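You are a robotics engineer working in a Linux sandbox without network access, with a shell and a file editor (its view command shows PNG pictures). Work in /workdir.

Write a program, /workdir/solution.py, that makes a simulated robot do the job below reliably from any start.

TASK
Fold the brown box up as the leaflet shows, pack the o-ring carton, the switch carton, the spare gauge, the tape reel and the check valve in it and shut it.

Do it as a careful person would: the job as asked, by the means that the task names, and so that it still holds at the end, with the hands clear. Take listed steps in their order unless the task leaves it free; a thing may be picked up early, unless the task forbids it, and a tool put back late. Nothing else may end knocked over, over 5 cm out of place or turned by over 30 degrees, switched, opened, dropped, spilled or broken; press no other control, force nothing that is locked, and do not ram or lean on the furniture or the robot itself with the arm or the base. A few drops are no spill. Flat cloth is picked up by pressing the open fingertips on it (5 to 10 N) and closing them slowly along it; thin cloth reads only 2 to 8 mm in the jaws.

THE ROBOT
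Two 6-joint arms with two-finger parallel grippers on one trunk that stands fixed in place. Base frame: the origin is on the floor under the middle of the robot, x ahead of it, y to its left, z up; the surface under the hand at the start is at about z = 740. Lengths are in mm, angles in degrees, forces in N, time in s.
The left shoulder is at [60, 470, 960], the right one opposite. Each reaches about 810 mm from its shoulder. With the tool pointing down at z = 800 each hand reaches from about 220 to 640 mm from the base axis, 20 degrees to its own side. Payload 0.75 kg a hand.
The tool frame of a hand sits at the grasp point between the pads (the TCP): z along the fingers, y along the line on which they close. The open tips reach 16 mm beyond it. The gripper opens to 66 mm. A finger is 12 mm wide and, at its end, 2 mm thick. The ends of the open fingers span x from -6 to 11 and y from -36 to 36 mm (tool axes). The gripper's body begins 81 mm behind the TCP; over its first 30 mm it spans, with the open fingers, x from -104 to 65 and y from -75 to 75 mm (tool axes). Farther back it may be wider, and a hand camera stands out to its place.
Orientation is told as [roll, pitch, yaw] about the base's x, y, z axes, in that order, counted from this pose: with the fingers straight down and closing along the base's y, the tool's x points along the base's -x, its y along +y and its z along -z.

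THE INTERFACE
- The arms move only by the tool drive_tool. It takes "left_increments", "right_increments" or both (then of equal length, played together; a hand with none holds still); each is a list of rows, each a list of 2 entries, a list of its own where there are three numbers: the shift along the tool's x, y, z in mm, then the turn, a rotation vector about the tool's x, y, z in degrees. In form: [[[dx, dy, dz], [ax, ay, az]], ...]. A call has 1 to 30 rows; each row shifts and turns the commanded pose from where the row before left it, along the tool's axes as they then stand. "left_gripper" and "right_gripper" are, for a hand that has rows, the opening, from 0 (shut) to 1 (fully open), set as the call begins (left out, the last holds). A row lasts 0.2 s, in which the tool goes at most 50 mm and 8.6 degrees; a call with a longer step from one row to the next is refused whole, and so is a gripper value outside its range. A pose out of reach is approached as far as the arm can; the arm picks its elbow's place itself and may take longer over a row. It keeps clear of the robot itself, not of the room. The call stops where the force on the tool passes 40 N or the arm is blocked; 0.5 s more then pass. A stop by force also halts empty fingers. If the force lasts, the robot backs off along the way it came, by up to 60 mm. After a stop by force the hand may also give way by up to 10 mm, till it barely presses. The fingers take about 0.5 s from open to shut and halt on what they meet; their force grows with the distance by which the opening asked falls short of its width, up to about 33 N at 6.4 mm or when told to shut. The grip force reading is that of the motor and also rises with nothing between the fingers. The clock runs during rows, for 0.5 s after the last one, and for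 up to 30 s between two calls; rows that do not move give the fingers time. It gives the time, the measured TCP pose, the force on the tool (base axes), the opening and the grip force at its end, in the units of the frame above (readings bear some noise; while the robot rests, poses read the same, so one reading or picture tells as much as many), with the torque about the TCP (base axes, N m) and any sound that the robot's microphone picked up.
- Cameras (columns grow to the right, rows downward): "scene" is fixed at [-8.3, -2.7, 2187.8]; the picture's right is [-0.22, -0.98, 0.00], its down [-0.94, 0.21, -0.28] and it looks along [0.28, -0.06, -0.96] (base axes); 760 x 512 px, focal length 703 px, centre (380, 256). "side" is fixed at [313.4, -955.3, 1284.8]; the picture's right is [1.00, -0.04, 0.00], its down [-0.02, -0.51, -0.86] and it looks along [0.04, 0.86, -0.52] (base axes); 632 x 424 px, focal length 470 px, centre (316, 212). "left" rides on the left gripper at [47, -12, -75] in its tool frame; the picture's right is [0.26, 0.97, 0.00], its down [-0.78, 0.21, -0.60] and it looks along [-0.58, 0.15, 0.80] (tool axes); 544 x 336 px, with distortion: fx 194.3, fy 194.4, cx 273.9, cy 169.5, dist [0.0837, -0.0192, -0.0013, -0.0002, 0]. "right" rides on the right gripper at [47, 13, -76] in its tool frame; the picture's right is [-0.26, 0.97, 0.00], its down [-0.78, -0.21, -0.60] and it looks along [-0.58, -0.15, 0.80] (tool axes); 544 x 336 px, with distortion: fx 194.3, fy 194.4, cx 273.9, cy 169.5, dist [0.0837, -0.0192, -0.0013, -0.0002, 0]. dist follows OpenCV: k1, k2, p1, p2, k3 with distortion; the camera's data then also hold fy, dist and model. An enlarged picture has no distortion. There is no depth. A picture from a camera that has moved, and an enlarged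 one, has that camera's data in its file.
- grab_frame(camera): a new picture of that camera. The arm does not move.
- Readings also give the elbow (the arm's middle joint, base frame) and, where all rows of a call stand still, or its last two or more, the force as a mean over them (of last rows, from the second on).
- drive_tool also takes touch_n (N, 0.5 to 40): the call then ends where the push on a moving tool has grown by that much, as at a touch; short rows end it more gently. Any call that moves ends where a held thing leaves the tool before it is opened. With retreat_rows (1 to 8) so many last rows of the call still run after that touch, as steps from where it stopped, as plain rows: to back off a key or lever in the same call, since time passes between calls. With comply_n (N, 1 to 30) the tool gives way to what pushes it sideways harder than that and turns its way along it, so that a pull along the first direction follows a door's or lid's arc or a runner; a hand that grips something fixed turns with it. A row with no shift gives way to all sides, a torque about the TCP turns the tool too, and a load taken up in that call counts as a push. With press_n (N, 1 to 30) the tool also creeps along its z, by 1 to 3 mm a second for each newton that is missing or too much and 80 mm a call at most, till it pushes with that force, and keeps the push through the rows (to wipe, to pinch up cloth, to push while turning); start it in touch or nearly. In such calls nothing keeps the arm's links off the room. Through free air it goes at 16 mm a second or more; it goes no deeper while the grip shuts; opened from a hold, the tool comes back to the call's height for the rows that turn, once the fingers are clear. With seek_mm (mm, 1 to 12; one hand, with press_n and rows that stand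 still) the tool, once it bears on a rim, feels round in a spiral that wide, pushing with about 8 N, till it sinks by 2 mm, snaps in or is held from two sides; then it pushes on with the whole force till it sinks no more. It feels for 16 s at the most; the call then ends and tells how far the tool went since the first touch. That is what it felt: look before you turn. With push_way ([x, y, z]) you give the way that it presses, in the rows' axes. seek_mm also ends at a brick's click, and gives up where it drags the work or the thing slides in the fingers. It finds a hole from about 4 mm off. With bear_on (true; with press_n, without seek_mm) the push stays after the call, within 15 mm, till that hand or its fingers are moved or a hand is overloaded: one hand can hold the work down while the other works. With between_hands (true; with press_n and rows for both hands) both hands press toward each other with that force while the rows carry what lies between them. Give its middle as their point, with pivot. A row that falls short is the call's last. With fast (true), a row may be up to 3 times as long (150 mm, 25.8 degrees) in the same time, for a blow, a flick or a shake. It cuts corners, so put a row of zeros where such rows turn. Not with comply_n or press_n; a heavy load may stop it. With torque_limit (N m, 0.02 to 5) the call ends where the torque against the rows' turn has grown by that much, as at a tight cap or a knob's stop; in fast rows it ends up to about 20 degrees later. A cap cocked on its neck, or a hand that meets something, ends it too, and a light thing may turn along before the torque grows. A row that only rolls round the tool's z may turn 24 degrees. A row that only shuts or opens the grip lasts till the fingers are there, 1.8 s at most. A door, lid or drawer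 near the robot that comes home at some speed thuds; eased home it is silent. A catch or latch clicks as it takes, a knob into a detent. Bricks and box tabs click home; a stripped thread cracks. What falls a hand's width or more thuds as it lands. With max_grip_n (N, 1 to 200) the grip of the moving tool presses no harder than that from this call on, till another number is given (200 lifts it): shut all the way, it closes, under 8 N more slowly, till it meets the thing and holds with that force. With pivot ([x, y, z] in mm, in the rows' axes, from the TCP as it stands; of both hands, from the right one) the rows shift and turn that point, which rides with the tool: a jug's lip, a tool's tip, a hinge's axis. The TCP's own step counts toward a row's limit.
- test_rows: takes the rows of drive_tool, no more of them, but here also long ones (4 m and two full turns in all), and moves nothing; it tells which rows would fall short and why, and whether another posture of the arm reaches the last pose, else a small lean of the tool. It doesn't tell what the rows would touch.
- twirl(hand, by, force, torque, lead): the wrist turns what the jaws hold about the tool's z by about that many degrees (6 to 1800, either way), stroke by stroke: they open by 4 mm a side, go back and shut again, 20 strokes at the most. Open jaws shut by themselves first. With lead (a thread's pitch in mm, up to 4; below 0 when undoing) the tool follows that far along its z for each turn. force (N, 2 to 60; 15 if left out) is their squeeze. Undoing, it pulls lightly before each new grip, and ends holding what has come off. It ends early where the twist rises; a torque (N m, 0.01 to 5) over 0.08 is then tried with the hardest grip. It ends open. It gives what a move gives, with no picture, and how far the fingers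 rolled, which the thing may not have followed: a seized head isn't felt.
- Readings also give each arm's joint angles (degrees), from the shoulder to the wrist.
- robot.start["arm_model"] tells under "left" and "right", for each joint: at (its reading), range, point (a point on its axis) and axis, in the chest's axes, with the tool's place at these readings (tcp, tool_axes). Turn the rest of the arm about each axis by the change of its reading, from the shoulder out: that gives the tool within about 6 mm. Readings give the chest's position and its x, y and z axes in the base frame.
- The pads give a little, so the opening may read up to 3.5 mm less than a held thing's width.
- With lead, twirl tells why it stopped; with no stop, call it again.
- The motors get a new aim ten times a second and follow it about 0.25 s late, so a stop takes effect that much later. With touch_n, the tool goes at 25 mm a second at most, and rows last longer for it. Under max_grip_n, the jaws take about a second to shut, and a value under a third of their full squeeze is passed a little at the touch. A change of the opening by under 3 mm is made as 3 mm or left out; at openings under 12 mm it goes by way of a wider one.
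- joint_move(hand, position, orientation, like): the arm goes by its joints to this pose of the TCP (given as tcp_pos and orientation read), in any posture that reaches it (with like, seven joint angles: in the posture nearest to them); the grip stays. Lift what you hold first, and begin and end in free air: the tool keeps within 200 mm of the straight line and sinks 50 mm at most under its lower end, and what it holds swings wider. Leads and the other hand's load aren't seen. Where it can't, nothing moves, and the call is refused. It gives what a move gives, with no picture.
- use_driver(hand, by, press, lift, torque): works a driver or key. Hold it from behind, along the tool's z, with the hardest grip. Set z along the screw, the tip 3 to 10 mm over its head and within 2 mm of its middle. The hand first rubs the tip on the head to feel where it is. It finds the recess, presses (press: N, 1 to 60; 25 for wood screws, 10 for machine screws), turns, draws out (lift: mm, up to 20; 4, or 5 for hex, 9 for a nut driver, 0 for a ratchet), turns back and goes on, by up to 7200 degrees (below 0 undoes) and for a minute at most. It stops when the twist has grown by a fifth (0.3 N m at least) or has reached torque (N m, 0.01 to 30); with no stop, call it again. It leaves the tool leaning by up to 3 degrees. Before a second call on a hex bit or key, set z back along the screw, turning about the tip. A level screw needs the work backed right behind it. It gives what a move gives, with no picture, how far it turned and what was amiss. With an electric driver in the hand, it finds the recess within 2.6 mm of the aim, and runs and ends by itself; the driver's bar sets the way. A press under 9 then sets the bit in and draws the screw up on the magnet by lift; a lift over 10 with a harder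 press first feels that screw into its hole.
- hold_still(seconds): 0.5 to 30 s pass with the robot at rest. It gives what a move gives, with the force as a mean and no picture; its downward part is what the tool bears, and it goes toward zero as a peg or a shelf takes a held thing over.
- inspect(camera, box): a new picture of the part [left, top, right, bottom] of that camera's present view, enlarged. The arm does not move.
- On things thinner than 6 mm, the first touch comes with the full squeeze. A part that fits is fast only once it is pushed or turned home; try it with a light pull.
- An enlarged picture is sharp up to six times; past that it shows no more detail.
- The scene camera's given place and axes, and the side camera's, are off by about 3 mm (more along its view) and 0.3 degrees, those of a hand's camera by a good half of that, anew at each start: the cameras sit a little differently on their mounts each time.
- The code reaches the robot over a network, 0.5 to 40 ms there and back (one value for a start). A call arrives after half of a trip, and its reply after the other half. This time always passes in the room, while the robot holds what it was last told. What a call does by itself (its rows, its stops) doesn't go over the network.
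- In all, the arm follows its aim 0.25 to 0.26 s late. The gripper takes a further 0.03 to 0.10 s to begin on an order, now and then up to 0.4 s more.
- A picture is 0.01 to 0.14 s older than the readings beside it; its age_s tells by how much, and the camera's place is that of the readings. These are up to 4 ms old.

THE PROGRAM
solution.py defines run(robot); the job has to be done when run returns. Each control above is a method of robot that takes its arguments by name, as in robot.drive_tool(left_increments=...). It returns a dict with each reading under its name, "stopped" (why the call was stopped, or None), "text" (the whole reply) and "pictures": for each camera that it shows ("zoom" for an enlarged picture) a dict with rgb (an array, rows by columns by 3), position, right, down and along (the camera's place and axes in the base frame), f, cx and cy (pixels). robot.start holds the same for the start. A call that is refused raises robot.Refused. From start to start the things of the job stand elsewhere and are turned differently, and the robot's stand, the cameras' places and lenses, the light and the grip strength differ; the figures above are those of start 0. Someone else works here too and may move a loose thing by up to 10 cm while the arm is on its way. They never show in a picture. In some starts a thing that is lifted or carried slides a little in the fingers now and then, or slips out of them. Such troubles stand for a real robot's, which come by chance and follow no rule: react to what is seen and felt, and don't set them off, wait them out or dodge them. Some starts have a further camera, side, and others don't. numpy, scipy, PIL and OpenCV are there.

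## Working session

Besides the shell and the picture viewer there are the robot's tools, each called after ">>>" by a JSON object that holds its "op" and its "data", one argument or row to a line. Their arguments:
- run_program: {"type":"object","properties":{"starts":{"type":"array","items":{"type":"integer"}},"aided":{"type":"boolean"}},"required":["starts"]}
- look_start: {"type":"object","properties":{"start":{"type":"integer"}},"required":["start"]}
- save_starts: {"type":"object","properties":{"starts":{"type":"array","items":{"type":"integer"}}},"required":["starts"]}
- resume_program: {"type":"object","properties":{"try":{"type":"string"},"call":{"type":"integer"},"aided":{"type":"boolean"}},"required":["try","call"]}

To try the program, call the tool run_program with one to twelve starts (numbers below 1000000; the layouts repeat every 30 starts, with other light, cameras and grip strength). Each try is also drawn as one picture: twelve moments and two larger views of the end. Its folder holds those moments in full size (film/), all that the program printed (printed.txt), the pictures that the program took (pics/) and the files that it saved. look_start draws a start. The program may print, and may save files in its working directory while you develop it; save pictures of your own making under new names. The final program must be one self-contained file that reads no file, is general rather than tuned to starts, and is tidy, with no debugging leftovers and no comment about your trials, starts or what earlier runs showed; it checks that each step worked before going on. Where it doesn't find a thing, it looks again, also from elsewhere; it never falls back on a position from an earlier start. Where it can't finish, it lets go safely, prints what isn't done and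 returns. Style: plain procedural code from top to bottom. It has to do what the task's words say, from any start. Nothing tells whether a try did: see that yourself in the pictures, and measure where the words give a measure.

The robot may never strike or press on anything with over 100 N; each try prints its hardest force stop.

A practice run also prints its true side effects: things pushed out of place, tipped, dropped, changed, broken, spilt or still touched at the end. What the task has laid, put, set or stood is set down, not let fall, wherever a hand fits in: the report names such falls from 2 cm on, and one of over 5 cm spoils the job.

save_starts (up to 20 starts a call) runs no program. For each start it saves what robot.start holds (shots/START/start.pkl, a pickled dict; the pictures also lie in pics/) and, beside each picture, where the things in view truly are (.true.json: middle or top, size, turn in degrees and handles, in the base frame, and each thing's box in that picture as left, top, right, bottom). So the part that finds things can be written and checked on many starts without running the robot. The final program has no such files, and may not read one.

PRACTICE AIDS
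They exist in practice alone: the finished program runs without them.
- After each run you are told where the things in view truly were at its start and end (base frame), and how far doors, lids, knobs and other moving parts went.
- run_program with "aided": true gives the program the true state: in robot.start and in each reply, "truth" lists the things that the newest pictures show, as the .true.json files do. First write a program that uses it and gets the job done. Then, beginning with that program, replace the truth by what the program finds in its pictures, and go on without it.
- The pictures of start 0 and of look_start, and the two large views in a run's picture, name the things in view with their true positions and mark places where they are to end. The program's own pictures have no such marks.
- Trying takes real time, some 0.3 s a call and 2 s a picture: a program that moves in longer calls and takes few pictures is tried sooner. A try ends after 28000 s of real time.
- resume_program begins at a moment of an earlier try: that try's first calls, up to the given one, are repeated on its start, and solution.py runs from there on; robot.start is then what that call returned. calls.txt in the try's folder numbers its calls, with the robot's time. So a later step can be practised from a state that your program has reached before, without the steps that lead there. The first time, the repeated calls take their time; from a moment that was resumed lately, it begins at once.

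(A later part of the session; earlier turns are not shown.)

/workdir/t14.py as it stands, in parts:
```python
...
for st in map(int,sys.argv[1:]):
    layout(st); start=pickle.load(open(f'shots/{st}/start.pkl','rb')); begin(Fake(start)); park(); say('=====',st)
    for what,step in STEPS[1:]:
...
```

```bash
cd /workdir; sed -i "s/layout(st); start=pickle.load(open(f'shots\/{st}\/start.pkl','rb')); begin(Fake(start)); park()/start=pickle.load(open(f'shots\/{st}\/start.pkl','rb')); begin(Fake(start)); layout(st); park()/" t14.py; python3 t14.py 8 > o1.txt 2>&1; grep -v -E 'ear|guard' o1.txt | cut -c1-150
```

```text
===== 8
    carry switch carton 0.17 right (0, 0, 0, 0) [ 430.  -440.     4.6]
    carry tape reel 0.43 left (0, 0, 0, 0) [550.  420.   -5.8]
    carry spare gauge 0.61 right (0, 0, 0, 0) [ 520.  -500.    -3.7]
    drag [ 422.9   90.  -180. ] {'left': ('left', 0, -110, 0, 15, 0), 'right': ('right', 0, 
    pinch side+ 0.01 left [0, 0, 1]
    drag [ 405.  110. -180.] {'left': ('left', 0, -110, -20, 15, 0), 'right': ('right', 0
    pinch side- 1.15 left [-70, 4, 1]
    bend side- 1.0 left [-35, -7, -1] ('right', 60, 60, 20, 35, 90)
    bend side+ 1.11 right [-35, -21, -1] ('left', -60, -60, -40, 35, 0)
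## raising the sides 392 cpu 13
    drag [ 372.   10. -180.] {'left': ('left', 0, -110, 20, 15, 0), 'right': ('right', 0,
    drag [ 408.   10. -180.] {'left': ('left', 0, -110, 0, 15, -90), 'right': ('right', 0
    pinch inner 0.35 left [0, -4, -1]
    roll 0.89 left [0, 0, 1] ('right', 0, 60, 40, 35, 0)
## locking the front wall 955 cpu 4
    drag [ 414.5   90.  -180. ] {'left': ('left', 0, -30, -40, 15, -90), 'right': ('right', 
    pinch wing+ 0.01 right [10, 0, 1]
    pinch wing- 1.1 right [45, 0, -1]
    bend wing- 1.15 right [20, 7, -1] ('left', 60, 155, 20, 35, -90)
    bend wing+ 1.57 left [10, 35, -1] ('right', -60, 275, 40, 35, 0)
    drag [ 372.   10. -180.] {'left': ('left', 0, -30, 20, 15, 90), 'right': ('right', 0,
    pinch flap 0.03 right [0, 0, -1]
    bend flap 2.29 right [0, 0, 1] ('left', 60, 155, 20, 35, -90)
## creasing the lid's wings and flap 1338 cpu 14
    carry tape reel 0.0 left (0, 0, 0, 0) [ 408.   46. -270.]
    carry o-ring carton 0.0 left (0, 0, 0, 0) [ 334.   42. -270.]
    carry spare gauge 0.11 right (0, 0, 0, 0) [ 418.  -42. -270.]
    carry switch carton 0.46 right (0, 0, 0, 0) [366.  -30.5 -90. ]
    carry check valve 2.67 right (0, 40, 0, 0) [ 460.  -420.     7.1]
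    carry check valve 0.58 right (0, 0, 0, 0) [ 320.  -29. -270.]
## packing 1605 cpu 2
    lid 0.06 [0, 50, 180] [0, 57, 0]
    lift 0.83 right [0, 0, 14, 1]
    lid 0.0 [0, 50, 0] [0, 57, 0]
## shutting the lid 1847 cpu 2
```

>>> {"op": "run_program", "data": {
  "starts": [0,32,34,35,36,37,38,40,41,44,46,49],
  "aided": true
}}

```text
start 0: the program ran to its end; ended at 2203 s after 1004 calls; force stops 1, the hardest at 41 N; side effects: none; picture: runs/070_start0/film.png
truly, at the start (base frame, mm): brown box middle [333.0, 23.0, 741.0], turned -176.0 degrees; o-ring carton middle [360.0, 293.0, 750.0], turned -36.0 degrees; brown box inside top [334.0, 21.0, 743.0], turned -176.0 degrees; switch carton middle [650.0, -234.0, 750.0], turned 8.0 degrees; spare gauge middle [391.0, -499.0, 751.0], turned -63.0 degrees; tape reel middle [291.0, 381.0, 748.0], turned -154.0 degrees; check valve middle [244.0, -366.0, 750.0], turned -82.0 degrees; brown box lid middle [349.0, -198.0, 741.0], turned to 0.0 degrees (shut 90.0, open 0.0); brown box back wall middle [342.0, -90.0, 741.0], turned to -0.0 degrees (shut 90.0, open 0.0); brown box right lid wing middle [232.0, -210.0, 741.0], turned to 0.0 degrees (shut 90.0, open 0.0); brown box right back ear middle [214.0, -98.0, 741.0], turned to 0.0 degrees (shut 90.0, open 0.0); brown box right side middle [206.0, 14.0, 741.0], turned to 0.0 degrees (shut 90.0, open 0.0); brown box front wall middle [325.0, 136.0, 741.0], turned to -0.0 degrees (shut 90.0, open 0.0); brown box right front ear middle [198.0, 126.0, 741.0], turned to -0.0 degrees (shut 90.0, open 0.0); brown box wall top middle [323.0, 166.0, 741.0], turned to -0.0 degrees (shut 90.0, open 0.0); brown box lid flap middle [357.0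, -301.0, 741.0], turned to 0.0 degrees (shut 90.0, open 0.0)
truly, at the end (base frame, mm): brown box middle [363.0, 30.0, 741.0], turned -179.0 degrees; o-ring carton middle [325.0, 61.0, 753.0], turned 91.0 degrees; brown box inside top [363.0, 28.0, 743.0], turned -179.0 degrees; switch carton middle [360.0, -11.0, 753.0], turned 92.0 degrees; spare gauge middle [410.0, -18.0, 754.0], turned -15.0 degrees; tape reel middle [397.0, 69.0, 751.0], turned 6.0 degrees; check valve middle [314.0, -13.0, 753.0], turned 91.0 degrees
truly, parts that move: brown box lid turns from 90 (shut) to 0 (open) degrees: 0 at the start, -0.9 to 94.6 on the way, 94.5 at the end; brown box back wall turns from 90 (shut) to 0 (open) degrees: -0 at the start, -0.2 to 90.6 on the way, 87.8 at the end; brown box right lid wing turns from 90 (shut) to 0 (open) degrees: 0 at the start, 0 to 172 on the way, 98.3 at the end; brown box right back ear turns from 90 (shut) to 0 (open) degrees: 0 at the start, -78.9 to 172 on the way, 89.5 at the end; brown box right side turns from 90 (shut) to 0 (open) degrees: 0 at the start, 0 to 161.4 on the way, 89.9 at the end; brown box front wall turns from 90 (shut) to 0 (open) degrees: -0 at the start, -0.2 to 90.9 on the way, 89.5 at the end; brown box right front ear turns from 90 (shut) to 0 (open) degrees: -0 at the start, -78.9 to 172 on the way, 89.6 at the end; brown box wall top turns from 90 (shut) to 0 (open) degrees: -0 at the start, -0.2 to 97.1 on the way, 94.9 at the end
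END lid=94 back=88 W+=98 BE+=90 S+=90 front=90 FE+=90 rim=95 flap=85 inner=84 FE-=90 S-=90 BE-=90 W-=90

start 32: the program ran to its end; ended at 1922 s after 877 calls; force stops 1, the hardest at 40 N; side effects: none; picture: runs/070_start32/film.png
truly, at the start (base frame, mm): brown box middle [423.0, 66.0, 741.0], turned 145.0 degrees; o-ring carton middle [528.0, 314.0, 750.0], turned 22.0 degrees; brown box inside top [422.0, 65.0, 743.0], turned 145.0 degrees; switch carton middle [309.0, -334.0, 750.0], turned -34.0 degrees; spare gauge middle [353.0, -452.0, 751.0], turned -48.0 degrees; tape reel middle [339.0, 315.0, 748.0], turned -119.0 degrees; check valve middle [398.0, -341.0, 750.0], turned 8.0 degrees; brown box left lid wing middle [391.0, -186.0, 741.0], turned to 0.0 degrees (shut 90.0, open 0.0); brown box right side middle [318.0, 139.0, 741.0], turned to 0.0 degrees (shut 90.0, open 0.0); brown box lid flap middle [237.0, -200.0, 741.0], turned to 0.0 degrees (shut 90.0, open 0.0); brown box left back ear middle [464.0, -100.0, 741.0], turned to 0.0 degrees (shut 90.0, open 0.0); brown box lid middle [297.0, -115.0, 741.0], turned to 0.0 degrees (shut 90.0, open 0.0); brown box right back ear middle [254.0, 47.0, 741.0], turned to 0.0 degrees (shut 90.0, open 0.0); brown box right front ear middle [383.0, 232.0, 741.0], turned to -0.0 degrees (shut 90.0, open 0.0); brown box back wall middle [358.0, -27.0, 741.0], turned to -0.0 degrees (shut 90.0, open 0.0); brown box front wall middle [488.0, 159.0, 741.0], turned to -0.0 degrees (shut 90.0, open 0.0)
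truly, at the end (base frame, mm): brown box middle [384.0, 23.0, 741.0], turned 179.0 degrees; o-ring carton middle [346.0, 52.0, 753.0], turned 90.0 degrees; brown box inside top [384.0, 21.0, 743.0], turned 179.0 degrees; switch carton middle [378.0, -20.0, 753.0], turned -92.0 degrees; spare gauge middle [430.0, -25.0, 754.0], turned -179.0 degrees; tape reel middle [421.0, 58.0, 751.0], turned -42.0 degrees; check valve middle [334.0, -15.0, 753.0], turned -91.0 degrees
truly, parts that move: brown box left lid wing turns from 90 (shut) to 0 (open) degrees: 0 at the start, 0 to 172 on the way, 89.8 at the end; brown box right side turns from 90 (shut) to 0 (open) degrees: 0 at the start, 0 to 161.1 on the way, 90.5 at the end; brown box lid flap turns from 90 (shut) to 0 (open) degrees: 0 at the start, 0 to 132.2 on the way, 85.2 at the end; brown box left back ear turns from 90 (shut) to 0 (open) degrees: 0 at the start, -75.8 to 172 on the way, 89.5 at the end; brown box lid turns from 90 (shut) to 0 (open) degrees: 0 at the start, -0.9 to 94.6 on the way, 94.6 at the end; brown box right back ear turns from 90 (shut) to 0 (open) degrees: 0 at the start, -78.2 to 172 on the way, 89.5 at the end; brown box right front ear turns from 90 (shut) to 0 (open) degrees: -0 at the start, -78.2 to 172 on the way, 89.6 at the end; brown box back wall turns from 90 (shut) to 0 (open) degrees: -0 at the start, -0.2 to 90.6 on the way, 87.8 at the end
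END W-=90 S+=90 flap=85 BE-=90 lid=95 BE+=90 FE+=90 back=88 front=90 rim=95 inner=84 FE-=90 S-=90 W+=93

start 34: the program ran to its end; ended at 1435 s after 679 calls; force stops 5, the hardest at 44 N; side effects: none; picture: runs/070_start34/film.png
truly, at the start (base frame, mm): brown box middle [456.0, -91.0, 741.0], turned 13.0 degrees; o-ring carton middle [393.0, 314.0, 750.0], turned 174.0 degrees; brown box inside top [455.0, -90.0, 743.0], turned 13.0 degrees; switch carton middle [631.0, -283.0, 750.0], turned -103.0 degrees; spare gauge middle [431.0, -486.0, 751.0], turned -89.0 degrees; tape reel middle [401.0, 428.0, 748.0], turned -18.0 degrees; check valve middle [556.0, -348.0, 750.0], turned 71.0 degrees; brown box left lid wing middle [292.0, 102.0, 741.0], turned to 0.0 degrees (shut 90.0, open 0.0); brown box left front ear middle [355.0, -229.0, 741.0], turned to -0.0 degrees (shut 90.0, open 0.0); brown box left back ear middle [306.0, -10.0, 741.0], turned to 0.0 degrees (shut 90.0, open 0.0); brown box lid middle [407.0, 125.0, 741.0], turned to 0.0 degrees (shut 90.0, open 0.0); brown box front wall middle [480.0, -202.0, 741.0], turned to -0.0 degrees (shut 90.0, open 0.0); brown box wall top middle [487.0, -231.0, 741.0], turned to -0.0 degrees (shut 90.0, open 0.0); brown box back wall middle [431.0, 19.0, 741.0], turned to -0.0 degrees (shut 90.0, open 0.0); brown box inner wall middle [493.0, -260.0, 741.0], turned to -0.0 degrees (shut 90.0, open 0.0); brown box left side middle [330.0, -119.0, 741.0], turned to 0.0 degrees (shut 90.0, open 0.0)
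truly, at the end (base frame, mm): brown box middle [391.0, 6.0, 741.0], turned 7.0 degrees; o-ring carton middle [452.0, 522.0, 750.0], turned -173.0 degrees; brown box inside top [391.0, 8.0, 743.0], turned 7.0 degrees; switch carton middle [544.0, -520.0, 750.0], turned 175.0 degrees; spare gauge middle [431.0, -486.0, 751.0], turned -89.0 degrees; tape reel middle [401.0, 428.0, 748.0], turned -18.0 degrees; check valve middle [519.0, -417.0, 750.0], turned 6.0 degrees; brown box lid flap middle [353.0, 328.0, 742.0], turned to 0.3 degrees (shut 90.0, open 0.0); brown box lid middle [365.0, 226.0, 742.0], turned to -1.3 degrees (shut 90.0, open 0.0)
truly, parts that move: brown box left lid wing turns from 90 (shut) to 0 (open) degrees: 0 at the start, 0 to 0.2 on the way, 0.2 at the end; brown box left front ear turns from 90 (shut) to 0 (open) degrees: -0 at the start, -75.7 to 172 on the way, 90.6 at the end; brown box left back ear turns from 90 (shut) to 0 (open) degrees: 0 at the start, -75.6 to 172 on the way, 93.4 at the end; brown box lid turns from 90 (shut) to 0 (open) degrees: 0 at the start, -1.3 to 0.2 on the way, -1.3 at the end; brown box front wall turns from 90 (shut) to 0 (open) degrees: -0 at the start, -0.7 to 90.6 on the way, 52.1 at the end; brown box wall top turns from 90 (shut) to 0 (open) degrees: -0 at the start, -1.5 to 102.7 on the way, 57.4 at the end; brown box back wall turns from 90 (shut) to 0 (open) degrees: -0 at the start, -0.3 to 1.2 on the way, 1 at the end; brown box inner wall turns from 90 (shut) to 0 (open) degrees: -0 at the start, -0 to 139.1 on the way, 38.4 at the end
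FAILED locking the front wall the tabs of the front wall are not home

start 35: the program ran to its end; ended at 1804 s after 828 calls; force stops 0; side effects: none; picture: runs/070_start35/film.png
truly, at the start (base frame, mm): brown box middle [423.0, -63.0, 741.0], turned -19.0 degrees; o-ring carton middle [353.0, 339.0, 750.0], turned 172.0 degrees; brown box inside top [424.0, -62.0, 743.0], turned -19.0 degrees; switch carton middle [357.0, -520.0, 750.0], turned 43.0 degrees; spare gauge middle [403.0, -343.0, 751.0], turned 48.0 degrees; tape reel middle [445.0, 494.0, 748.0], turned -100.0 degrees; check valve middle [541.0, -499.0, 750.0], turned 151.0 degrees; brown box inner wall middle [366.0, -226.0, 741.0], turned to -0.0 degrees (shut 90.0, open 0.0); brown box wall top middle [376.0, -198.0, 741.0], turned to -0.0 degrees (shut 90.0, open 0.0); brown box left back ear middle [339.0, 85.0, 741.0], turned to 0.0 degrees (shut 90.0, open 0.0); brown box front wall middle [386.0, -170.0, 741.0], turned to -0.0 degrees (shut 90.0, open 0.0); brown box left side middle [302.0, -21.0, 741.0], turned to 0.0 degrees (shut 90.0, open 0.0); brown box back wall middle [460.0, 44.0, 741.0], turned to -0.0 degrees (shut 90.0, open 0.0); brown box left front ear middle [265.0, -127.0, 741.0], turned to -0.0 degrees (shut 90.0, open 0.0); brown box right front ear middle [507.0, -211.0, 741.0], turned to -0.0 degrees (shut 90.0, open 0.0); brown box left lid wing middle [386.0, 188.0, 741.0], turned to 0.0 degrees (shut 90.0, open 0.0)
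truly, at the end (base frame, mm): brown box middle [374.0, -40.0, 741.0], turned -1.0 degrees; o-ring carton middle [412.0, 2.0, 753.0], turned -91.0 degrees; brown box inside top [374.0, -38.0, 743.0], turned -1.0 degrees; switch carton middle [381.0, -72.0, 753.0], turned -92.0 degrees; spare gauge middle [326.0, -79.0, 754.0], turned -3.0 degrees; tape reel middle [341.0, 4.0, 751.0], turned 171.0 degrees; check valve middle [425.0, -73.0, 753.0], turned 89.0 degrees
truly, parts that move: brown box inner wall turns from 90 (shut) to 0 (open) degrees: -0 at the start, -0.1 to 108.2 on the way, 84.5 at the end; brown box wall top turns from 90 (shut) to 0 (open) degrees: -0 at the start, -4.1 to 97 on the way, 94.7 at the end; brown box left back ear turns from 90 (shut) to 0 (open) degrees: 0 at the start, -78.8 to 172 on the way, 89.5 at the end; brown box front wall turns from 90 (shut) to 0 (open) degrees: -0 at the start, -2 to 90.8 on the way, 89.5 at the end; brown box left side turns from 90 (shut) to 0 (open) degrees: 0 at the start, 0 to 161.3 on the way, 89.7 at the end; brown box back wall turns from 90 (shut) to 0 (open) degrees: -0 at the start, -0.2 to 90.6 on the way, 87.8 at the end; brown box left front ear turns from 90 (shut) to 0 (open) degrees: -0 at the start, -78.8 to 172 on the way, 89.6 at the end; brown box right front ear turns from 90 (shut) to 0 (open) degrees: -0 at the start, -75.5 to 172 on the way, 89.6 at the end
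END inner=84 rim=95 BE-=90 front=90 S-=90 back=88 FE-=90 FE+=90 W-=98 lid=94 flap=86 W+=93 BE+=90 S+=90

start 36: the program ran to its end; ended at 2177 s after 983 calls; force stops 0; side effects: none; picture: runs/070_start36/film.png
truly, at the start (base frame, mm): brown box middle [478.0, 175.0, 741.0], turned 162.0 degrees; o-ring carton middle [478.0, 546.0, 750.0], turned 173.0 degrees; brown box inside top [478.0, 173.0, 743.0], turned 162.0 degrees; switch carton middle [387.0, -246.0, 750.0], turned 1.0 degrees; spare gauge middle [619.0, -233.0, 751.0], turned 85.0 degrees; tape reel middle [406.0, 445.0, 748.0], turned 146.0 degrees; check valve middle [468.0, -281.0, 750.0], turned -45.0 degrees; brown box lid middle [412.0, -36.0, 741.0], turned to 0.0 degrees (shut 90.0, open 0.0); brown box right lid wing middle [298.0, -4.0, 741.0], turned to 0.0 degrees (shut 90.0, open 0.0); brown box lid flap middle [380.0, -135.0, 741.0], turned to 0.0 degrees (shut 90.0, open 0.0); brown box back wall middle [444.0, 67.0, 741.0], turned to -0.0 degrees (shut 90.0, open 0.0); brown box right side middle [356.0, 214.0, 741.0], turned to 0.0 degrees (shut 90.0, open 0.0); brown box right back ear middle [322.0, 106.0, 741.0], turned to 0.0 degrees (shut 90.0, open 0.0); brown box left lid wing middle [523.0, -75.0, 741.0], turned to 0.0 degrees (shut 90.0, open 0.0); brown box right front ear middle [390.0, 321.0, 741.0], turned to -0.0 degrees (shut 90.0, open 0.0); brown box left back ear middle [566.0, 29.0, 741.0], turned to 0.0 degrees (shut 90.0, open 0.0)
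truly, at the end (base frame, mm): brown box middle [376.0, 40.0, 741.0], turned -179.0 degrees; o-ring carton middle [338.0, 72.0, 753.0], turned 91.0 degrees; brown box inside top [376.0, 38.0, 743.0], turned -179.0 degrees; switch carton middle [369.0, -4.0, 753.0], turned -88.0 degrees; spare gauge middle [422.0, -5.0, 754.0], turned -12.0 degrees; tape reel middle [412.0, 79.0, 751.0], turned -123.0 degrees; check valve middle [325.0, 2.0, 753.0], turned 91.0 degrees
truly, parts that move: brown box lid turns from 90 (shut) to 0 (open) degrees: 0 at the start, -0.9 to 94.6 on the way, 94.5 at the end; brown box right lid wing turns from 90 (shut) to 0 (open) degrees: 0 at the start, 0 to 172 on the way, 94.6 at the end; brown box lid flap turns from 90 (shut) to 0 (open) degrees: 0 at the start, 0 to 136.4 on the way, 85.2 at the end; brown box back wall turns from 90 (shut) to 0 (open) degrees: -0 at the start, -0.2 to 90.6 on the way, 87.8 at the end; brown box right side turns from 90 (shut) to 0 (open) degrees: 0 at the start, 0 to 161.3 on the way, 89.9 at the end; brown box right back ear turns from 90 (shut) to 0 (open) degrees: 0 at the start, -78.8 to 172 on the way, 89.5 at the end; brown box left lid wing turns from 90 (shut) to 0 (open) degrees: 0 at the start, 0 to 172 on the way, 90.7 at the end; brown box right front ear turns from 90 (shut) to 0 (open) degrees: -0 at the start, -78.9 to 172 on the way, 89.6 at the end
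END lid=94 W+=95 flap=85 back=88 S+=90 BE+=90 W-=91 FE+=90 BE-=90 inner=84 rim=95 front=90 FE-=90 S-=90

start 37: the program ran to its end; ended at 2011 s after 916 calls; force stops 0; side effects: none; picture: runs/070_start37/film.png
truly, at the start (base frame, mm): brown box middle [440.0, -68.0, 741.0], turned -3.0 degrees; o-ring carton middle [449.0, 459.0, 750.0], turned -163.0 degrees; brown box inside top [440.0, -66.0, 743.0], turned -3.0 degrees; switch carton middle [427.0, -453.0, 750.0], turned -115.0 degrees; spare gauge middle [295.0, -337.0, 751.0], turned 46.0 degrees; tape reel middle [330.0, 330.0, 748.0], turned 68.0 degrees; check valve middle [662.0, -265.0, 750.0], turned 117.0 degrees; brown box left front ear middle [307.0, -174.0, 741.0], turned to -0.0 degrees (shut 90.0, open 0.0); brown box wall top middle [433.0, -211.0, 741.0], turned to -0.0 degrees (shut 90.0, open 0.0); brown box inner wall middle [432.0, -240.0, 741.0], turned to -0.0 degrees (shut 90.0, open 0.0); brown box front wall middle [435.0, -181.0, 741.0], turned to -0.0 degrees (shut 90.0, open 0.0); brown box left side middle [312.0, -61.0, 741.0], turned to 0.0 degrees (shut 90.0, open 0.0); brown box left back ear middle [318.0, 51.0, 741.0], turned to 0.0 degrees (shut 90.0, open 0.0); brown box left lid wing middle [334.0, 162.0, 741.0], turned to 0.0 degrees (shut 90.0, open 0.0); brown box right front ear middle [562.0, -187.0, 741.0], turned to -0.0 degrees (shut 90.0, open 0.0); brown box back wall middle [446.0, 45.0, 741.0], turned to -0.0 degrees (shut 90.0, open 0.0)
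truly, at the end (base frame, mm): brown box middle [389.0, -37.0, 741.0], turned 1.0 degrees; o-ring carton middle [427.0, 6.0, 753.0], turned -89.0 degrees; brown box inside top [389.0, -35.0, 743.0], turned 1.0 degrees; switch carton middle [399.0, -65.0, 753.0], turned 92.0 degrees; spare gauge middle [343.0, -76.0, 754.0], turned -2.0 degrees; tape reel middle [352.0, 14.0, 751.0], turned -7.0 degrees; check valve middle [442.0, -64.0, 753.0], turned 92.0 degrees
truly, parts that move: brown box left front ear turns from 90 (shut) to 0 (open) degrees: -0 at the start, -78.6 to 172 on the way, 89.6 at the end; brown box wall top turns from 90 (shut) to 0 (open) degrees: -0 at the start, -1.5 to 97.7 on the way, 94.9 at the end; brown box inner wall turns from 90 (shut) to 0 (open) degrees: -0 at the start, -0.1 to 109.6 on the way, 84.3 at the end; brown box front wall turns from 90 (shut) to 0 (open) degrees: -0 at the start, -0.6 to 90.8 on the way, 89.5 at the end; brown box left side turns from 90 (shut) to 0 (open) degrees: 0 at the start, 0 to 161.2 on the way, 90 at the end; brown box left back ear turns from 90 (shut) to 0 (open) degrees: 0 at the start, -78.6 to 172 on the way, 89.5 at the end; brown box left lid wing turns from 90 (shut) to 0 (open) degrees: 0 at the start, 0 to 172 on the way, 96.9 at the end; brown box right front ear turns from 90 (shut) to 0 (open) degrees: -0 at the start, -77.3 to 172 on the way, 89.6 at the end
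END FE-=90 rim=95 inner=84 front=90 S-=90 BE-=90 W-=97 FE+=90 back=88 flap=86 lid=94 W+=93 BE+=90 S+=90

start 38: the program ran to its end; ended at 1988 s after 914 calls; force stops 0; side effects: none; picture: runs/070_start38/film.png
truly, at the start (base frame, mm): brown box middle [410.0, 28.0, 741.0], turned -167.0 degrees; o-ring carton middle [480.0, 500.0, 750.0], turned -36.0 degrees; brown box inside top [411.0, 26.0, 743.0], turned -167.0 degrees; switch carton middle [404.0, -388.0, 750.0], turned -22.0 degrees; spare gauge middle [311.0, -356.0, 751.0], turned -140.0 degrees; tape reel middle [558.0, 317.0, 748.0], turned -5.0 degrees; check valve middle [713.0, -229.0, 750.0], turned 176.0 degrees; brown box front wall middle [385.0, 138.0, 741.0], turned to -0.0 degrees (shut 90.0, open 0.0); brown box wall top middle [378.0, 168.0, 741.0], turned to -0.0 degrees (shut 90.0, open 0.0); brown box inner wall middle [371.0, 196.0, 741.0], turned to -0.0 degrees (shut 90.0, open 0.0); brown box left front ear middle [510.0, 167.0, 741.0], turned to -0.0 degrees (shut 90.0, open 0.0); brown box right lid wing middle [347.0, -217.0, 741.0], turned to 0.0 degrees (shut 90.0, open 0.0); brown box right front ear middle [260.0, 109.0, 741.0], turned to -0.0 degrees (shut 90.0, open 0.0); brown box lid middle [460.0, -187.0, 741.0], turned to 0.0 degrees (shut 90.0, open 0.0); brown box right back ear middle [311.0, -110.0, 741.0], turned to 0.0 degrees (shut 90.0, open 0.0); brown box left side middle [535.0, 57.0, 741.0], turned to 0.0 degrees (shut 90.0, open 0.0)
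truly, at the end (base frame, mm): brown box middle [380.0, 38.0, 741.0], turned -180.0 degrees; o-ring carton middle [343.0, 72.0, 753.0], turned 90.0 degrees; brown box inside top [380.0, 36.0, 743.0], turned -180.0 degrees; switch carton middle [376.0, -3.0, 753.0], turned -89.0 degrees; spare gauge middle [430.0, -7.0, 754.0], turned -1.0 degrees; tape reel middle [414.0, 74.0, 751.0], turned 80.0 degrees; check valve middle [329.0, -5.0, 753.0], turned -89.0 degrees
truly, parts that move: brown box front wall turns from 90 (shut) to 0 (open) degrees: -0 at the start, -0.2 to 90.8 on the way, 89.5 at the end; brown box wall top turns from 90 (shut) to 0 (open) degrees: -0 at the start, -0.3 to 98.1 on the way, 94.9 at the end; brown box inner wall turns from 90 (shut) to 0 (open) degrees: -0 at the start, -0 to 110.2 on the way, 84.4 at the end; brown box left front ear turns from 90 (shut) to 0 (open) degrees: -0 at the start, -76.4 to 172 on the way, 89.6 at the end; brown box right lid wing turns from 90 (shut) to 0 (open) degrees: 0 at the start, 0 to 172 on the way, 93.2 at the end; brown box right front ear turns from 90 (shut) to 0 (open) degrees: -0 at the start, -77.9 to 172 on the way, 89.6 at the end; brown box lid turns from 90 (shut) to 0 (open) degrees: 0 at the start, -0.8 to 94.6 on the way, 94.4 at the end; brown box right back ear turns from 90 (shut) to 0 (open) degrees: 0 at the start, -77.9 to 172 on the way, 89.5 at the end
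END front=90 rim=95 inner=84 FE-=90 W+=93 FE+=90 lid=94 BE+=90 S-=91 flap=85 S+=90 back=88 BE-=90 W-=92

start 40: the program ran to its end; ended at 1837 s after 826 calls; force stops 0; side effects: none; picture: runs/070_start40/film.png
truly, at the start (base frame, mm): brown box middle [409.0, 97.0, 741.0], turned 158.0 degrees; o-ring carton middle [422.0, 409.0, 750.0], turned 166.0 degrees; brown box inside top [408.0, 96.0, 743.0], turned 158.0 degrees; switch carton middle [339.0, -378.0, 750.0], turned 143.0 degrees; spare gauge middle [522.0, -504.0, 751.0], turned 81.0 degrees; tape reel middle [548.0, 375.0, 748.0], turned 102.0 degrees; check valve middle [592.0, -276.0, 750.0], turned 27.0 degrees; brown box left lid wing middle [432.0, -155.0, 741.0], turned to 0.0 degrees (shut 90.0, open 0.0); brown box lid flap middle [285.0, -203.0, 741.0], turned to 0.0 degrees (shut 90.0, open 0.0); brown box lid middle [325.0, -108.0, 741.0], turned to -0.0 degrees (shut 90.0, open 0.0); brown box front wall middle [452.0, 202.0, 741.0], turned to -0.0 degrees (shut 90.0, open 0.0); brown box right side middle [290.0, 146.0, 741.0], turned to 0.0 degrees (shut 90.0, open 0.0); brown box right front ear middle [333.0, 250.0, 741.0], turned to -0.0 degrees (shut 90.0, open 0.0); brown box wall top middle [463.0, 230.0, 741.0], turned to -0.0 degrees (shut 90.0, open 0.0); brown box inner wall middle [474.0, 257.0, 741.0], turned to -0.0 degrees (shut 90.0, open 0.0); brown box back wall middle [366.0, -8.0, 741.0], turned to -0.0 degrees (shut 90.0, open 0.0)
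truly, at the end (base frame, mm): brown box middle [383.0, 39.0, 741.0], turned -180.0 degrees; o-ring carton middle [347.0, 71.0, 753.0], turned 90.0 degrees; brown box inside top [383.0, 37.0, 743.0], turned -180.0 degrees; switch carton middle [377.0, -5.0, 753.0], turned -90.0 degrees; spare gauge middle [432.0, -4.0, 754.0], turned -1.0 degrees; tape reel middle [418.0, 76.0, 751.0], turned -168.0 degrees; check valve middle [329.0, -2.0, 753.0], turned 91.0 degrees
truly, parts that move: brown box left lid wing turns from 90 (shut) to 0 (open) degrees: 0 at the start, 0 to 172 on the way, 92 at the end; brown box lid flap turns from 90 (shut) to 0 (open) degrees: 0 at the start, 0 to 132.9 on the way, 85.2 at the end; brown box lid turns from 90 (shut) to 0 (open) degrees: -0 at the start, -0.8 to 94.6 on the way, 94.5 at the end; brown box front wall turns from 90 (shut) to 0 (open) degrees: -0 at the start, -0.2 to 90.7 on the way, 89.5 at the end; brown box right side turns from 90 (shut) to 0 (open) degrees: 0 at the start, 0 to 160.8 on the way, 89.9 at the end; brown box right front ear turns from 90 (shut) to 0 (open) degrees: -0 at the start, -77.4 to 172 on the way, 89.6 at the end; brown box wall top turns from 90 (shut) to 0 (open) degrees: -0 at the start, -0.4 to 97.1 on the way, 94.9 at the end; brown box inner wall turns from 90 (shut) to 0 (open) degrees: -0 at the start, -0 to 109.5 on the way, 84.3 at the end
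END W-=92 flap=85 lid=94 front=90 S+=90 FE+=90 rim=95 inner=84 back=88 FE-=90 BE+=90 S-=90 BE-=90 W+=98

start 41: the program ran to its end; ended at 2277 s after 1068 calls; force stops 2, the hardest at 40 N; side effects: none; picture: runs/070_start41/film.png
truly, at the start (base frame, mm): brown box middle [451.0, 29.0, 741.0], turned 180.0 degrees; o-ring carton middle [356.0, 317.0, 750.0], turned 5.0 degrees; brown box inside top [451.0, 27.0, 743.0], turned 180.0 degrees; switch carton middle [476.0, -413.0, 750.0], turned 175.0 degrees; spare gauge middle [365.0, -374.0, 751.0], turned -156.0 degrees; tape reel middle [500.0, 465.0, 748.0], turned 98.0 degrees; check valve middle [576.0, -376.0, 750.0], turned -162.0 degrees; brown box right front ear middle [324.0, 142.0, 741.0], turned to -0.0 degrees (shut 90.0, open 0.0); brown box right side middle [323.0, 29.0, 741.0], turned to 0.0 degrees (shut 90.0, open 0.0); brown box right back ear middle [323.0, -83.0, 741.0], turned to 0.0 degrees (shut 90.0, open 0.0); brown box right lid wing middle [333.0, -195.0, 741.0], turned to 0.0 degrees (shut 90.0, open 0.0); brown box front wall middle [452.0, 142.0, 741.0], turned to -0.0 degrees (shut 90.0, open 0.0); brown box wall top middle [452.0, 172.0, 741.0], turned to -0.0 degrees (shut 90.0, open 0.0); brown box back wall middle [451.0, -85.0, 741.0], turned to -0.0 degrees (shut 90.0, open 0.0); brown box inner wall middle [452.0, 201.0, 741.0], turned to -0.0 degrees (shut 90.0, open 0.0); brown box lid middle [450.0, -193.0, 741.0], turned to 0.0 degrees (shut 90.0, open 0.0)
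truly, at the end (base frame, mm): brown box middle [377.0, 45.0, 741.0], turned -179.0 degrees; o-ring carton middle [339.0, 79.0, 753.0], turned 91.0 degrees; brown box inside top [377.0, 44.0, 743.0], turned -179.0 degrees; switch carton middle [371.0, 5.0, 753.0], turned -89.0 degrees; spare gauge middle [424.0, -3.0, 754.0], turned -3.0 degrees; tape reel middle [411.0, 81.0, 751.0], turned -171.0 degrees; check valve middle [325.0, 7.0, 753.0], turned -89.0 degrees
truly, parts that move: brown box right front ear turns from 90 (shut) to 0 (open) degrees: -0 at the start, -78.6 to 172 on the way, 89.6 at the end; brown box right side turns from 90 (shut) to 0 (open) degrees: 0 at the start, 0 to 161.2 on the way, 90.5 at the end; brown box right back ear turns from 90 (shut) to 0 (open) degrees: 0 at the start, -78.6 to 172 on the way, 89.5 at the end; brown box right lid wing turns from 90 (shut) to 0 (open) degrees: 0 at the start, 0 to 172 on the way, 98 at the end; brown box front wall turns from 90 (shut) to 0 (open) degrees: -0 at the start, -0.2 to 90.9 on the way, 89.5 at the end; brown box wall top turns from 90 (shut) to 0 (open) degrees: -0 at the start, -0.4 to 97.4 on the way, 94.9 at the end; brown box back wall turns from 90 (shut) to 0 (open) degrees: -0 at the start, -0.2 to 90.6 on the way, 87.8 at the end; brown box inner wall turns from 90 (shut) to 0 (open) degrees: -0 at the start, -0 to 109.9 on the way, 84.3 at the end
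END FE+=90 S+=90 BE+=90 W+=98 front=90 rim=95 back=88 inner=84 lid=94 flap=85 FE-=90 S-=90 W-=94 BE-=90

start 44: the program ran to its end; ended at 1993 s after 907 calls; force stops 0; side effects: none; picture: runs/070_start44/film.png
truly, at the start (base frame, mm): brown box middle [425.0, 56.0, 741.0], turned -167.0 degrees; o-ring carton middle [334.0, 381.0, 750.0], turned 83.0 degrees; brown box inside top [426.0, 55.0, 743.0], turned -167.0 degrees; switch carton middle [413.0, -352.0, 750.0], turned 163.0 degrees; spare gauge middle [401.0, -489.0, 751.0], turned 113.0 degrees; tape reel middle [522.0, 297.0, 748.0], turned -85.0 degrees; check valve middle [643.0, -396.0, 750.0], turned 115.0 degrees; brown box right lid wing middle [363.0, -190.0, 741.0], turned to 0.0 degrees (shut 90.0, open 0.0); brown box lid middle [476.0, -159.0, 741.0], turned to 0.0 degrees (shut 90.0, open 0.0); brown box right back ear middle [327.0, -83.0, 741.0], turned to 0.0 degrees (shut 90.0, open 0.0); brown box lid flap middle [500.0, -260.0, 741.0], turned to 0.0 degrees (shut 90.0, open 0.0); brown box right front ear middle [275.0, 136.0, 741.0], turned to -0.0 degrees (shut 90.0, open 0.0); brown box front wall middle [399.0, 166.0, 741.0], turned to -0.0 degrees (shut 90.0, open 0.0); brown box right side middle [301.0, 27.0, 741.0], turned to 0.0 degrees (shut 90.0, open 0.0); brown box wall top middle [392.0, 195.0, 741.0], turned to -0.0 degrees (shut 90.0, open 0.0); brown box inner wall middle [385.0, 224.0, 741.0], turned to -0.0 degrees (shut 90.0, open 0.0)
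truly, at the end (base frame, mm): brown box middle [375.0, 49.0, 741.0], turned 180.0 degrees; o-ring carton middle [337.0, 86.0, 753.0], turned 91.0 degrees; brown box inside top [375.0, 48.0, 743.0], turned 180.0 degrees; switch carton middle [369.0, 11.0, 753.0], turned 90.0 degrees; spare gauge middle [422.0, 4.0, 754.0], turned -2.0 degrees; tape reel middle [410.0, 88.0, 751.0], turned -2.0 degrees; check valve middle [323.0, 8.0, 753.0], turned -90.0 degrees
truly, parts that move: brown box right lid wing turns from 90 (shut) to 0 (open) degrees: 0 at the start, 0 to 172 on the way, 93.7 at the end; brown box lid turns from 90 (shut) to 0 (open) degrees: 0 at the start, -1 to 94.6 on the way, 94.4 at the end; brown box right back ear turns from 90 (shut) to 0 (open) degrees: 0 at the start, -78 to 172 on the way, 89.5 at the end; brown box lid flap turns from 90 (shut) to 0 (open) degrees: 0 at the start, 0 to 134.4 on the way, 85.4 at the end; brown box right front ear turns from 90 (shut) to 0 (open) degrees: -0 at the start, -78 to 172 on the way, 89.6 at the end; brown box front wall turns from 90 (shut) to 0 (open) degrees: -0 at the start, -0.2 to 90.9 on the way, 89.5 at the end; brown box right side turns from 90 (shut) to 0 (open) degrees: 0 at the start, 0 to 161 on the way, 89.9 at the end; brown box wall top turns from 90 (shut) to 0 (open) degrees: -0 at the start, -0.2 to 97.3 on the way, 94.9 at the end
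END W+=94 lid=94 BE+=90 flap=85 FE+=90 front=90 S+=90 rim=95 inner=84 FE-=90 S-=90 back=88 BE-=90 W-=90

start 46: the program ran to its end; ended at 1968 s after 912 calls; force stops 0; side effects: none; picture: runs/070_start46/film.png
truly, at the start (base frame, mm): brown box middle [432.0, 35.0, 741.0], turned -172.0 degrees; o-ring carton middle [339.0, 341.0, 750.0], turned 13.0 degrees; brown box inside top [432.0, 33.0, 743.0], turned -172.0 degrees; switch carton middle [340.0, -332.0, 750.0], turned 62.0 degrees; spare gauge middle [685.0, -246.0, 751.0], turned -37.0 degrees; tape reel middle [454.0, 391.0, 748.0], turned -179.0 degrees; check valve middle [429.0, -425.0, 750.0], turned 33.0 degrees; brown box right front ear middle [289.0, 128.0, 741.0], turned to -0.0 degrees (shut 90.0, open 0.0); brown box front wall middle [415.0, 147.0, 741.0], turned to -0.0 degrees (shut 90.0, open 0.0); brown box wall top middle [411.0, 177.0, 741.0], turned to -0.0 degrees (shut 90.0, open 0.0); brown box right side middle [305.0, 17.0, 741.0], turned to 0.0 degrees (shut 90.0, open 0.0); brown box inner wall middle [407.0, 206.0, 741.0], turned to -0.0 degrees (shut 90.0, open 0.0); brown box right lid wing middle [348.0, -204.0, 741.0], turned to 0.0 degrees (shut 90.0, open 0.0); brown box lid middle [464.0, -184.0, 741.0], turned to 0.0 degrees (shut 90.0, open 0.0); brown box right back ear middle [321.0, -95.0, 741.0], turned to 0.0 degrees (shut 90.0, open 0.0); brown box lid flap middle [479.0, -286.0, 741.0], turned to 0.0 degrees (shut 90.0, open 0.0)
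truly, at the end (base frame, mm): brown box middle [386.0, 33.0, 741.0], turned 179.0 degrees; o-ring carton middle [348.0, 68.0, 753.0], turned 90.0 degrees; brown box inside top [386.0, 32.0, 743.0], turned 179.0 degrees; switch carton middle [380.0, -8.0, 753.0], turned -90.0 degrees; spare gauge middle [430.0, -15.0, 754.0], turned -3.0 degrees; tape reel middle [422.0, 69.0, 751.0], turned -90.0 degrees; check valve middle [334.0, -4.0, 753.0], turned 90.0 degrees
truly, parts that move: brown box right front ear turns from 90 (shut) to 0 (open) degrees: -0 at the start, -77.9 to 172 on the way, 89.6 at the end; brown box front wall turns from 90 (shut) to 0 (open) degrees: -0 at the start, -0.3 to 90.7 on the way, 89.5 at the end; brown box wall top turns from 90 (shut) to 0 (open) degrees: -0 at the start, -0.4 to 98.1 on the way, 94.9 at the end; brown box right side turns from 90 (shut) to 0 (open) degrees: 0 at the start, 0 to 161 on the way, 90.3 at the end; brown box inner wall turns from 90 (shut) to 0 (open) degrees: -0 at the start, -0.1 to 109.6 on the way, 84.3 at the end; brown box right lid wing turns from 90 (shut) to 0 (open) degrees: 0 at the start, 0 to 172 on the way, 96.9 at the end; brown box lid turns from 90 (shut) to 0 (open) degrees: 0 at the start, -2 to 94.6 on the way, 94.5 at the end; brown box right back ear turns from 90 (shut) to 0 (open) degrees: 0 at the start, -77.9 to 172 on the way, 89.5 at the end
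END FE+=90 front=90 rim=95 S+=90 inner=84 W+=97 lid=94 BE+=90 flap=85 FE-=90 S-=90 back=88 BE-=90 W-=92

start 49: the program ran to its end; ended at 1692 s after 762 calls; force stops 1, the hardest at 40 N; side effects: spares box right dust is still touched; picture: runs/070_start49/film.png
truly, at the start (base frame, mm): brown box middle [397.0, 45.0, 741.0], turned 150.0 degrees; o-ring carton middle [300.0, 287.0, 750.0], turned 127.0 degrees; brown box inside top [397.0, 43.0, 743.0], turned 150.0 degrees; switch carton middle [441.0, -430.0, 750.0], turned 69.0 degrees; spare gauge middle [561.0, -368.0, 751.0], turned -111.0 degrees; tape reel middle [439.0, 315.0, 748.0], turned -9.0 degrees; check valve middle [291.0, -377.0, 750.0], turned -168.0 degrees; brown box right back ear middle [230.0, 12.0, 741.0], turned to 0.0 degrees (shut 90.0, open 0.0); brown box right side middle [287.0, 109.0, 741.0], turned to 0.0 degrees (shut 90.0, open 0.0); brown box left lid wing middle [386.0, -209.0, 741.0], turned to 0.0 degrees (shut 90.0, open 0.0); brown box back wall middle [340.0, -53.0, 741.0], turned to -0.0 degrees (shut 90.0, open 0.0); brown box lid middle [286.0, -146.0, 741.0], turned to 0.0 degrees (shut 90.0, open 0.0); brown box lid flap middle [234.0, -236.0, 741.0], turned to 0.0 degrees (shut 90.0, open 0.0); brown box left back ear middle [451.0, -117.0, 741.0], turned to 0.0 degrees (shut 90.0, open 0.0); brown box right lid wing middle [183.0, -90.0, 741.0], turned to 0.0 degrees (shut 90.0, open 0.0); brown box right front ear middle [344.0, 207.0, 741.0], turned to -0.0 degrees (shut 90.0, open 0.0)
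truly, at the end (base frame, mm): brown box middle [360.0, -79.0, 742.0], turned 155.0 degrees; o-ring carton middle [340.0, 418.0, 750.0], turned 169.0 degrees; brown box inside top [360.0, -81.0, 743.0], turned 155.0 degrees; switch carton middle [441.0, -430.0, 750.0], turned 69.0 degrees; spare gauge middle [561.0, -368.0, 751.0], turned -111.0 degrees; tape reel middle [457.0, 420.0, 748.0], turned -17.0 degrees; check valve middle [424.0, -544.0, 750.0], turned 169.0 degrees; brown box left lid wing middle [351.0, -323.0, 762.0], turned to 92.2 degrees (shut 90.0, open 0.0); brown box lid flap middle [222.0, -371.0, 750.0], turned to 24.0 degrees (shut 90.0, open 0.0); brown box lid middle [266.0, -279.0, 741.0], turned to -0.0 degrees (shut 90.0, open 0.0); brown box left back ear middle [390.0, -183.0, 767.0], turned to 93.4 degrees (shut 90.0, open 0.0); brown box wall top middle [396.0, -4.0, 795.0], turned to 82.5 degrees (shut 90.0, open 0.0); brown box right lid wing middle [188.0, -246.0, 758.0], turned to 128.6 degrees (shut 90.0, open 0.0); brown box front wall middle [398.0, -1.0, 768.0], turned to 89.5 degrees (shut 90.0, open 0.0); brown box back wall middle [312.0, -182.0, 742.0], turned to -0.0 degrees (shut 90.0, open 0.0); brown box right front ear middle [331.0, 27.0, 767.0], turned to 89.6 degrees (shut 90.0, open 0.0)
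truly, parts that move: brown box right back ear turns from 90 (shut) to 0 (open) degrees: 0 at the start, -78.7 to 172 on the way, 93 at the end; brown box right side turns from 90 (shut) to 0 (open) degrees: 0 at the start, 0 to 161.2 on the way, 91.3 at the end; brown box left lid wing turns from 90 (shut) to 0 (open) degrees: 0 at the start, 0 to 172 on the way, 92.2 at the end; brown box back wall turns from 90 (shut) to 0 (open) degrees: -0 at the start, -0.2 to 0.2 on the way, -0 at the end; brown box lid turns from 90 (shut) to 0 (open) degrees: 0 at the start, -0.1 to 0.2 on the way, -0 at the end; brown box lid flap turns from 90 (shut) to 0 (open) degrees: 0 at the start, 0 to 47.7 on the way, 24 at the end; brown box left back ear turns from 90 (shut) to 0 (open) degrees: 0 at the start, -76.4 to 172 on the way, 93.4 at the end; brown box right lid wing turns from 90 (shut) to 0 (open) degrees: 0 at the start, 0 to 172 on the way, 128.6 at the end
FAILED creasing the lid's wings and flap a pose is out of reach
```

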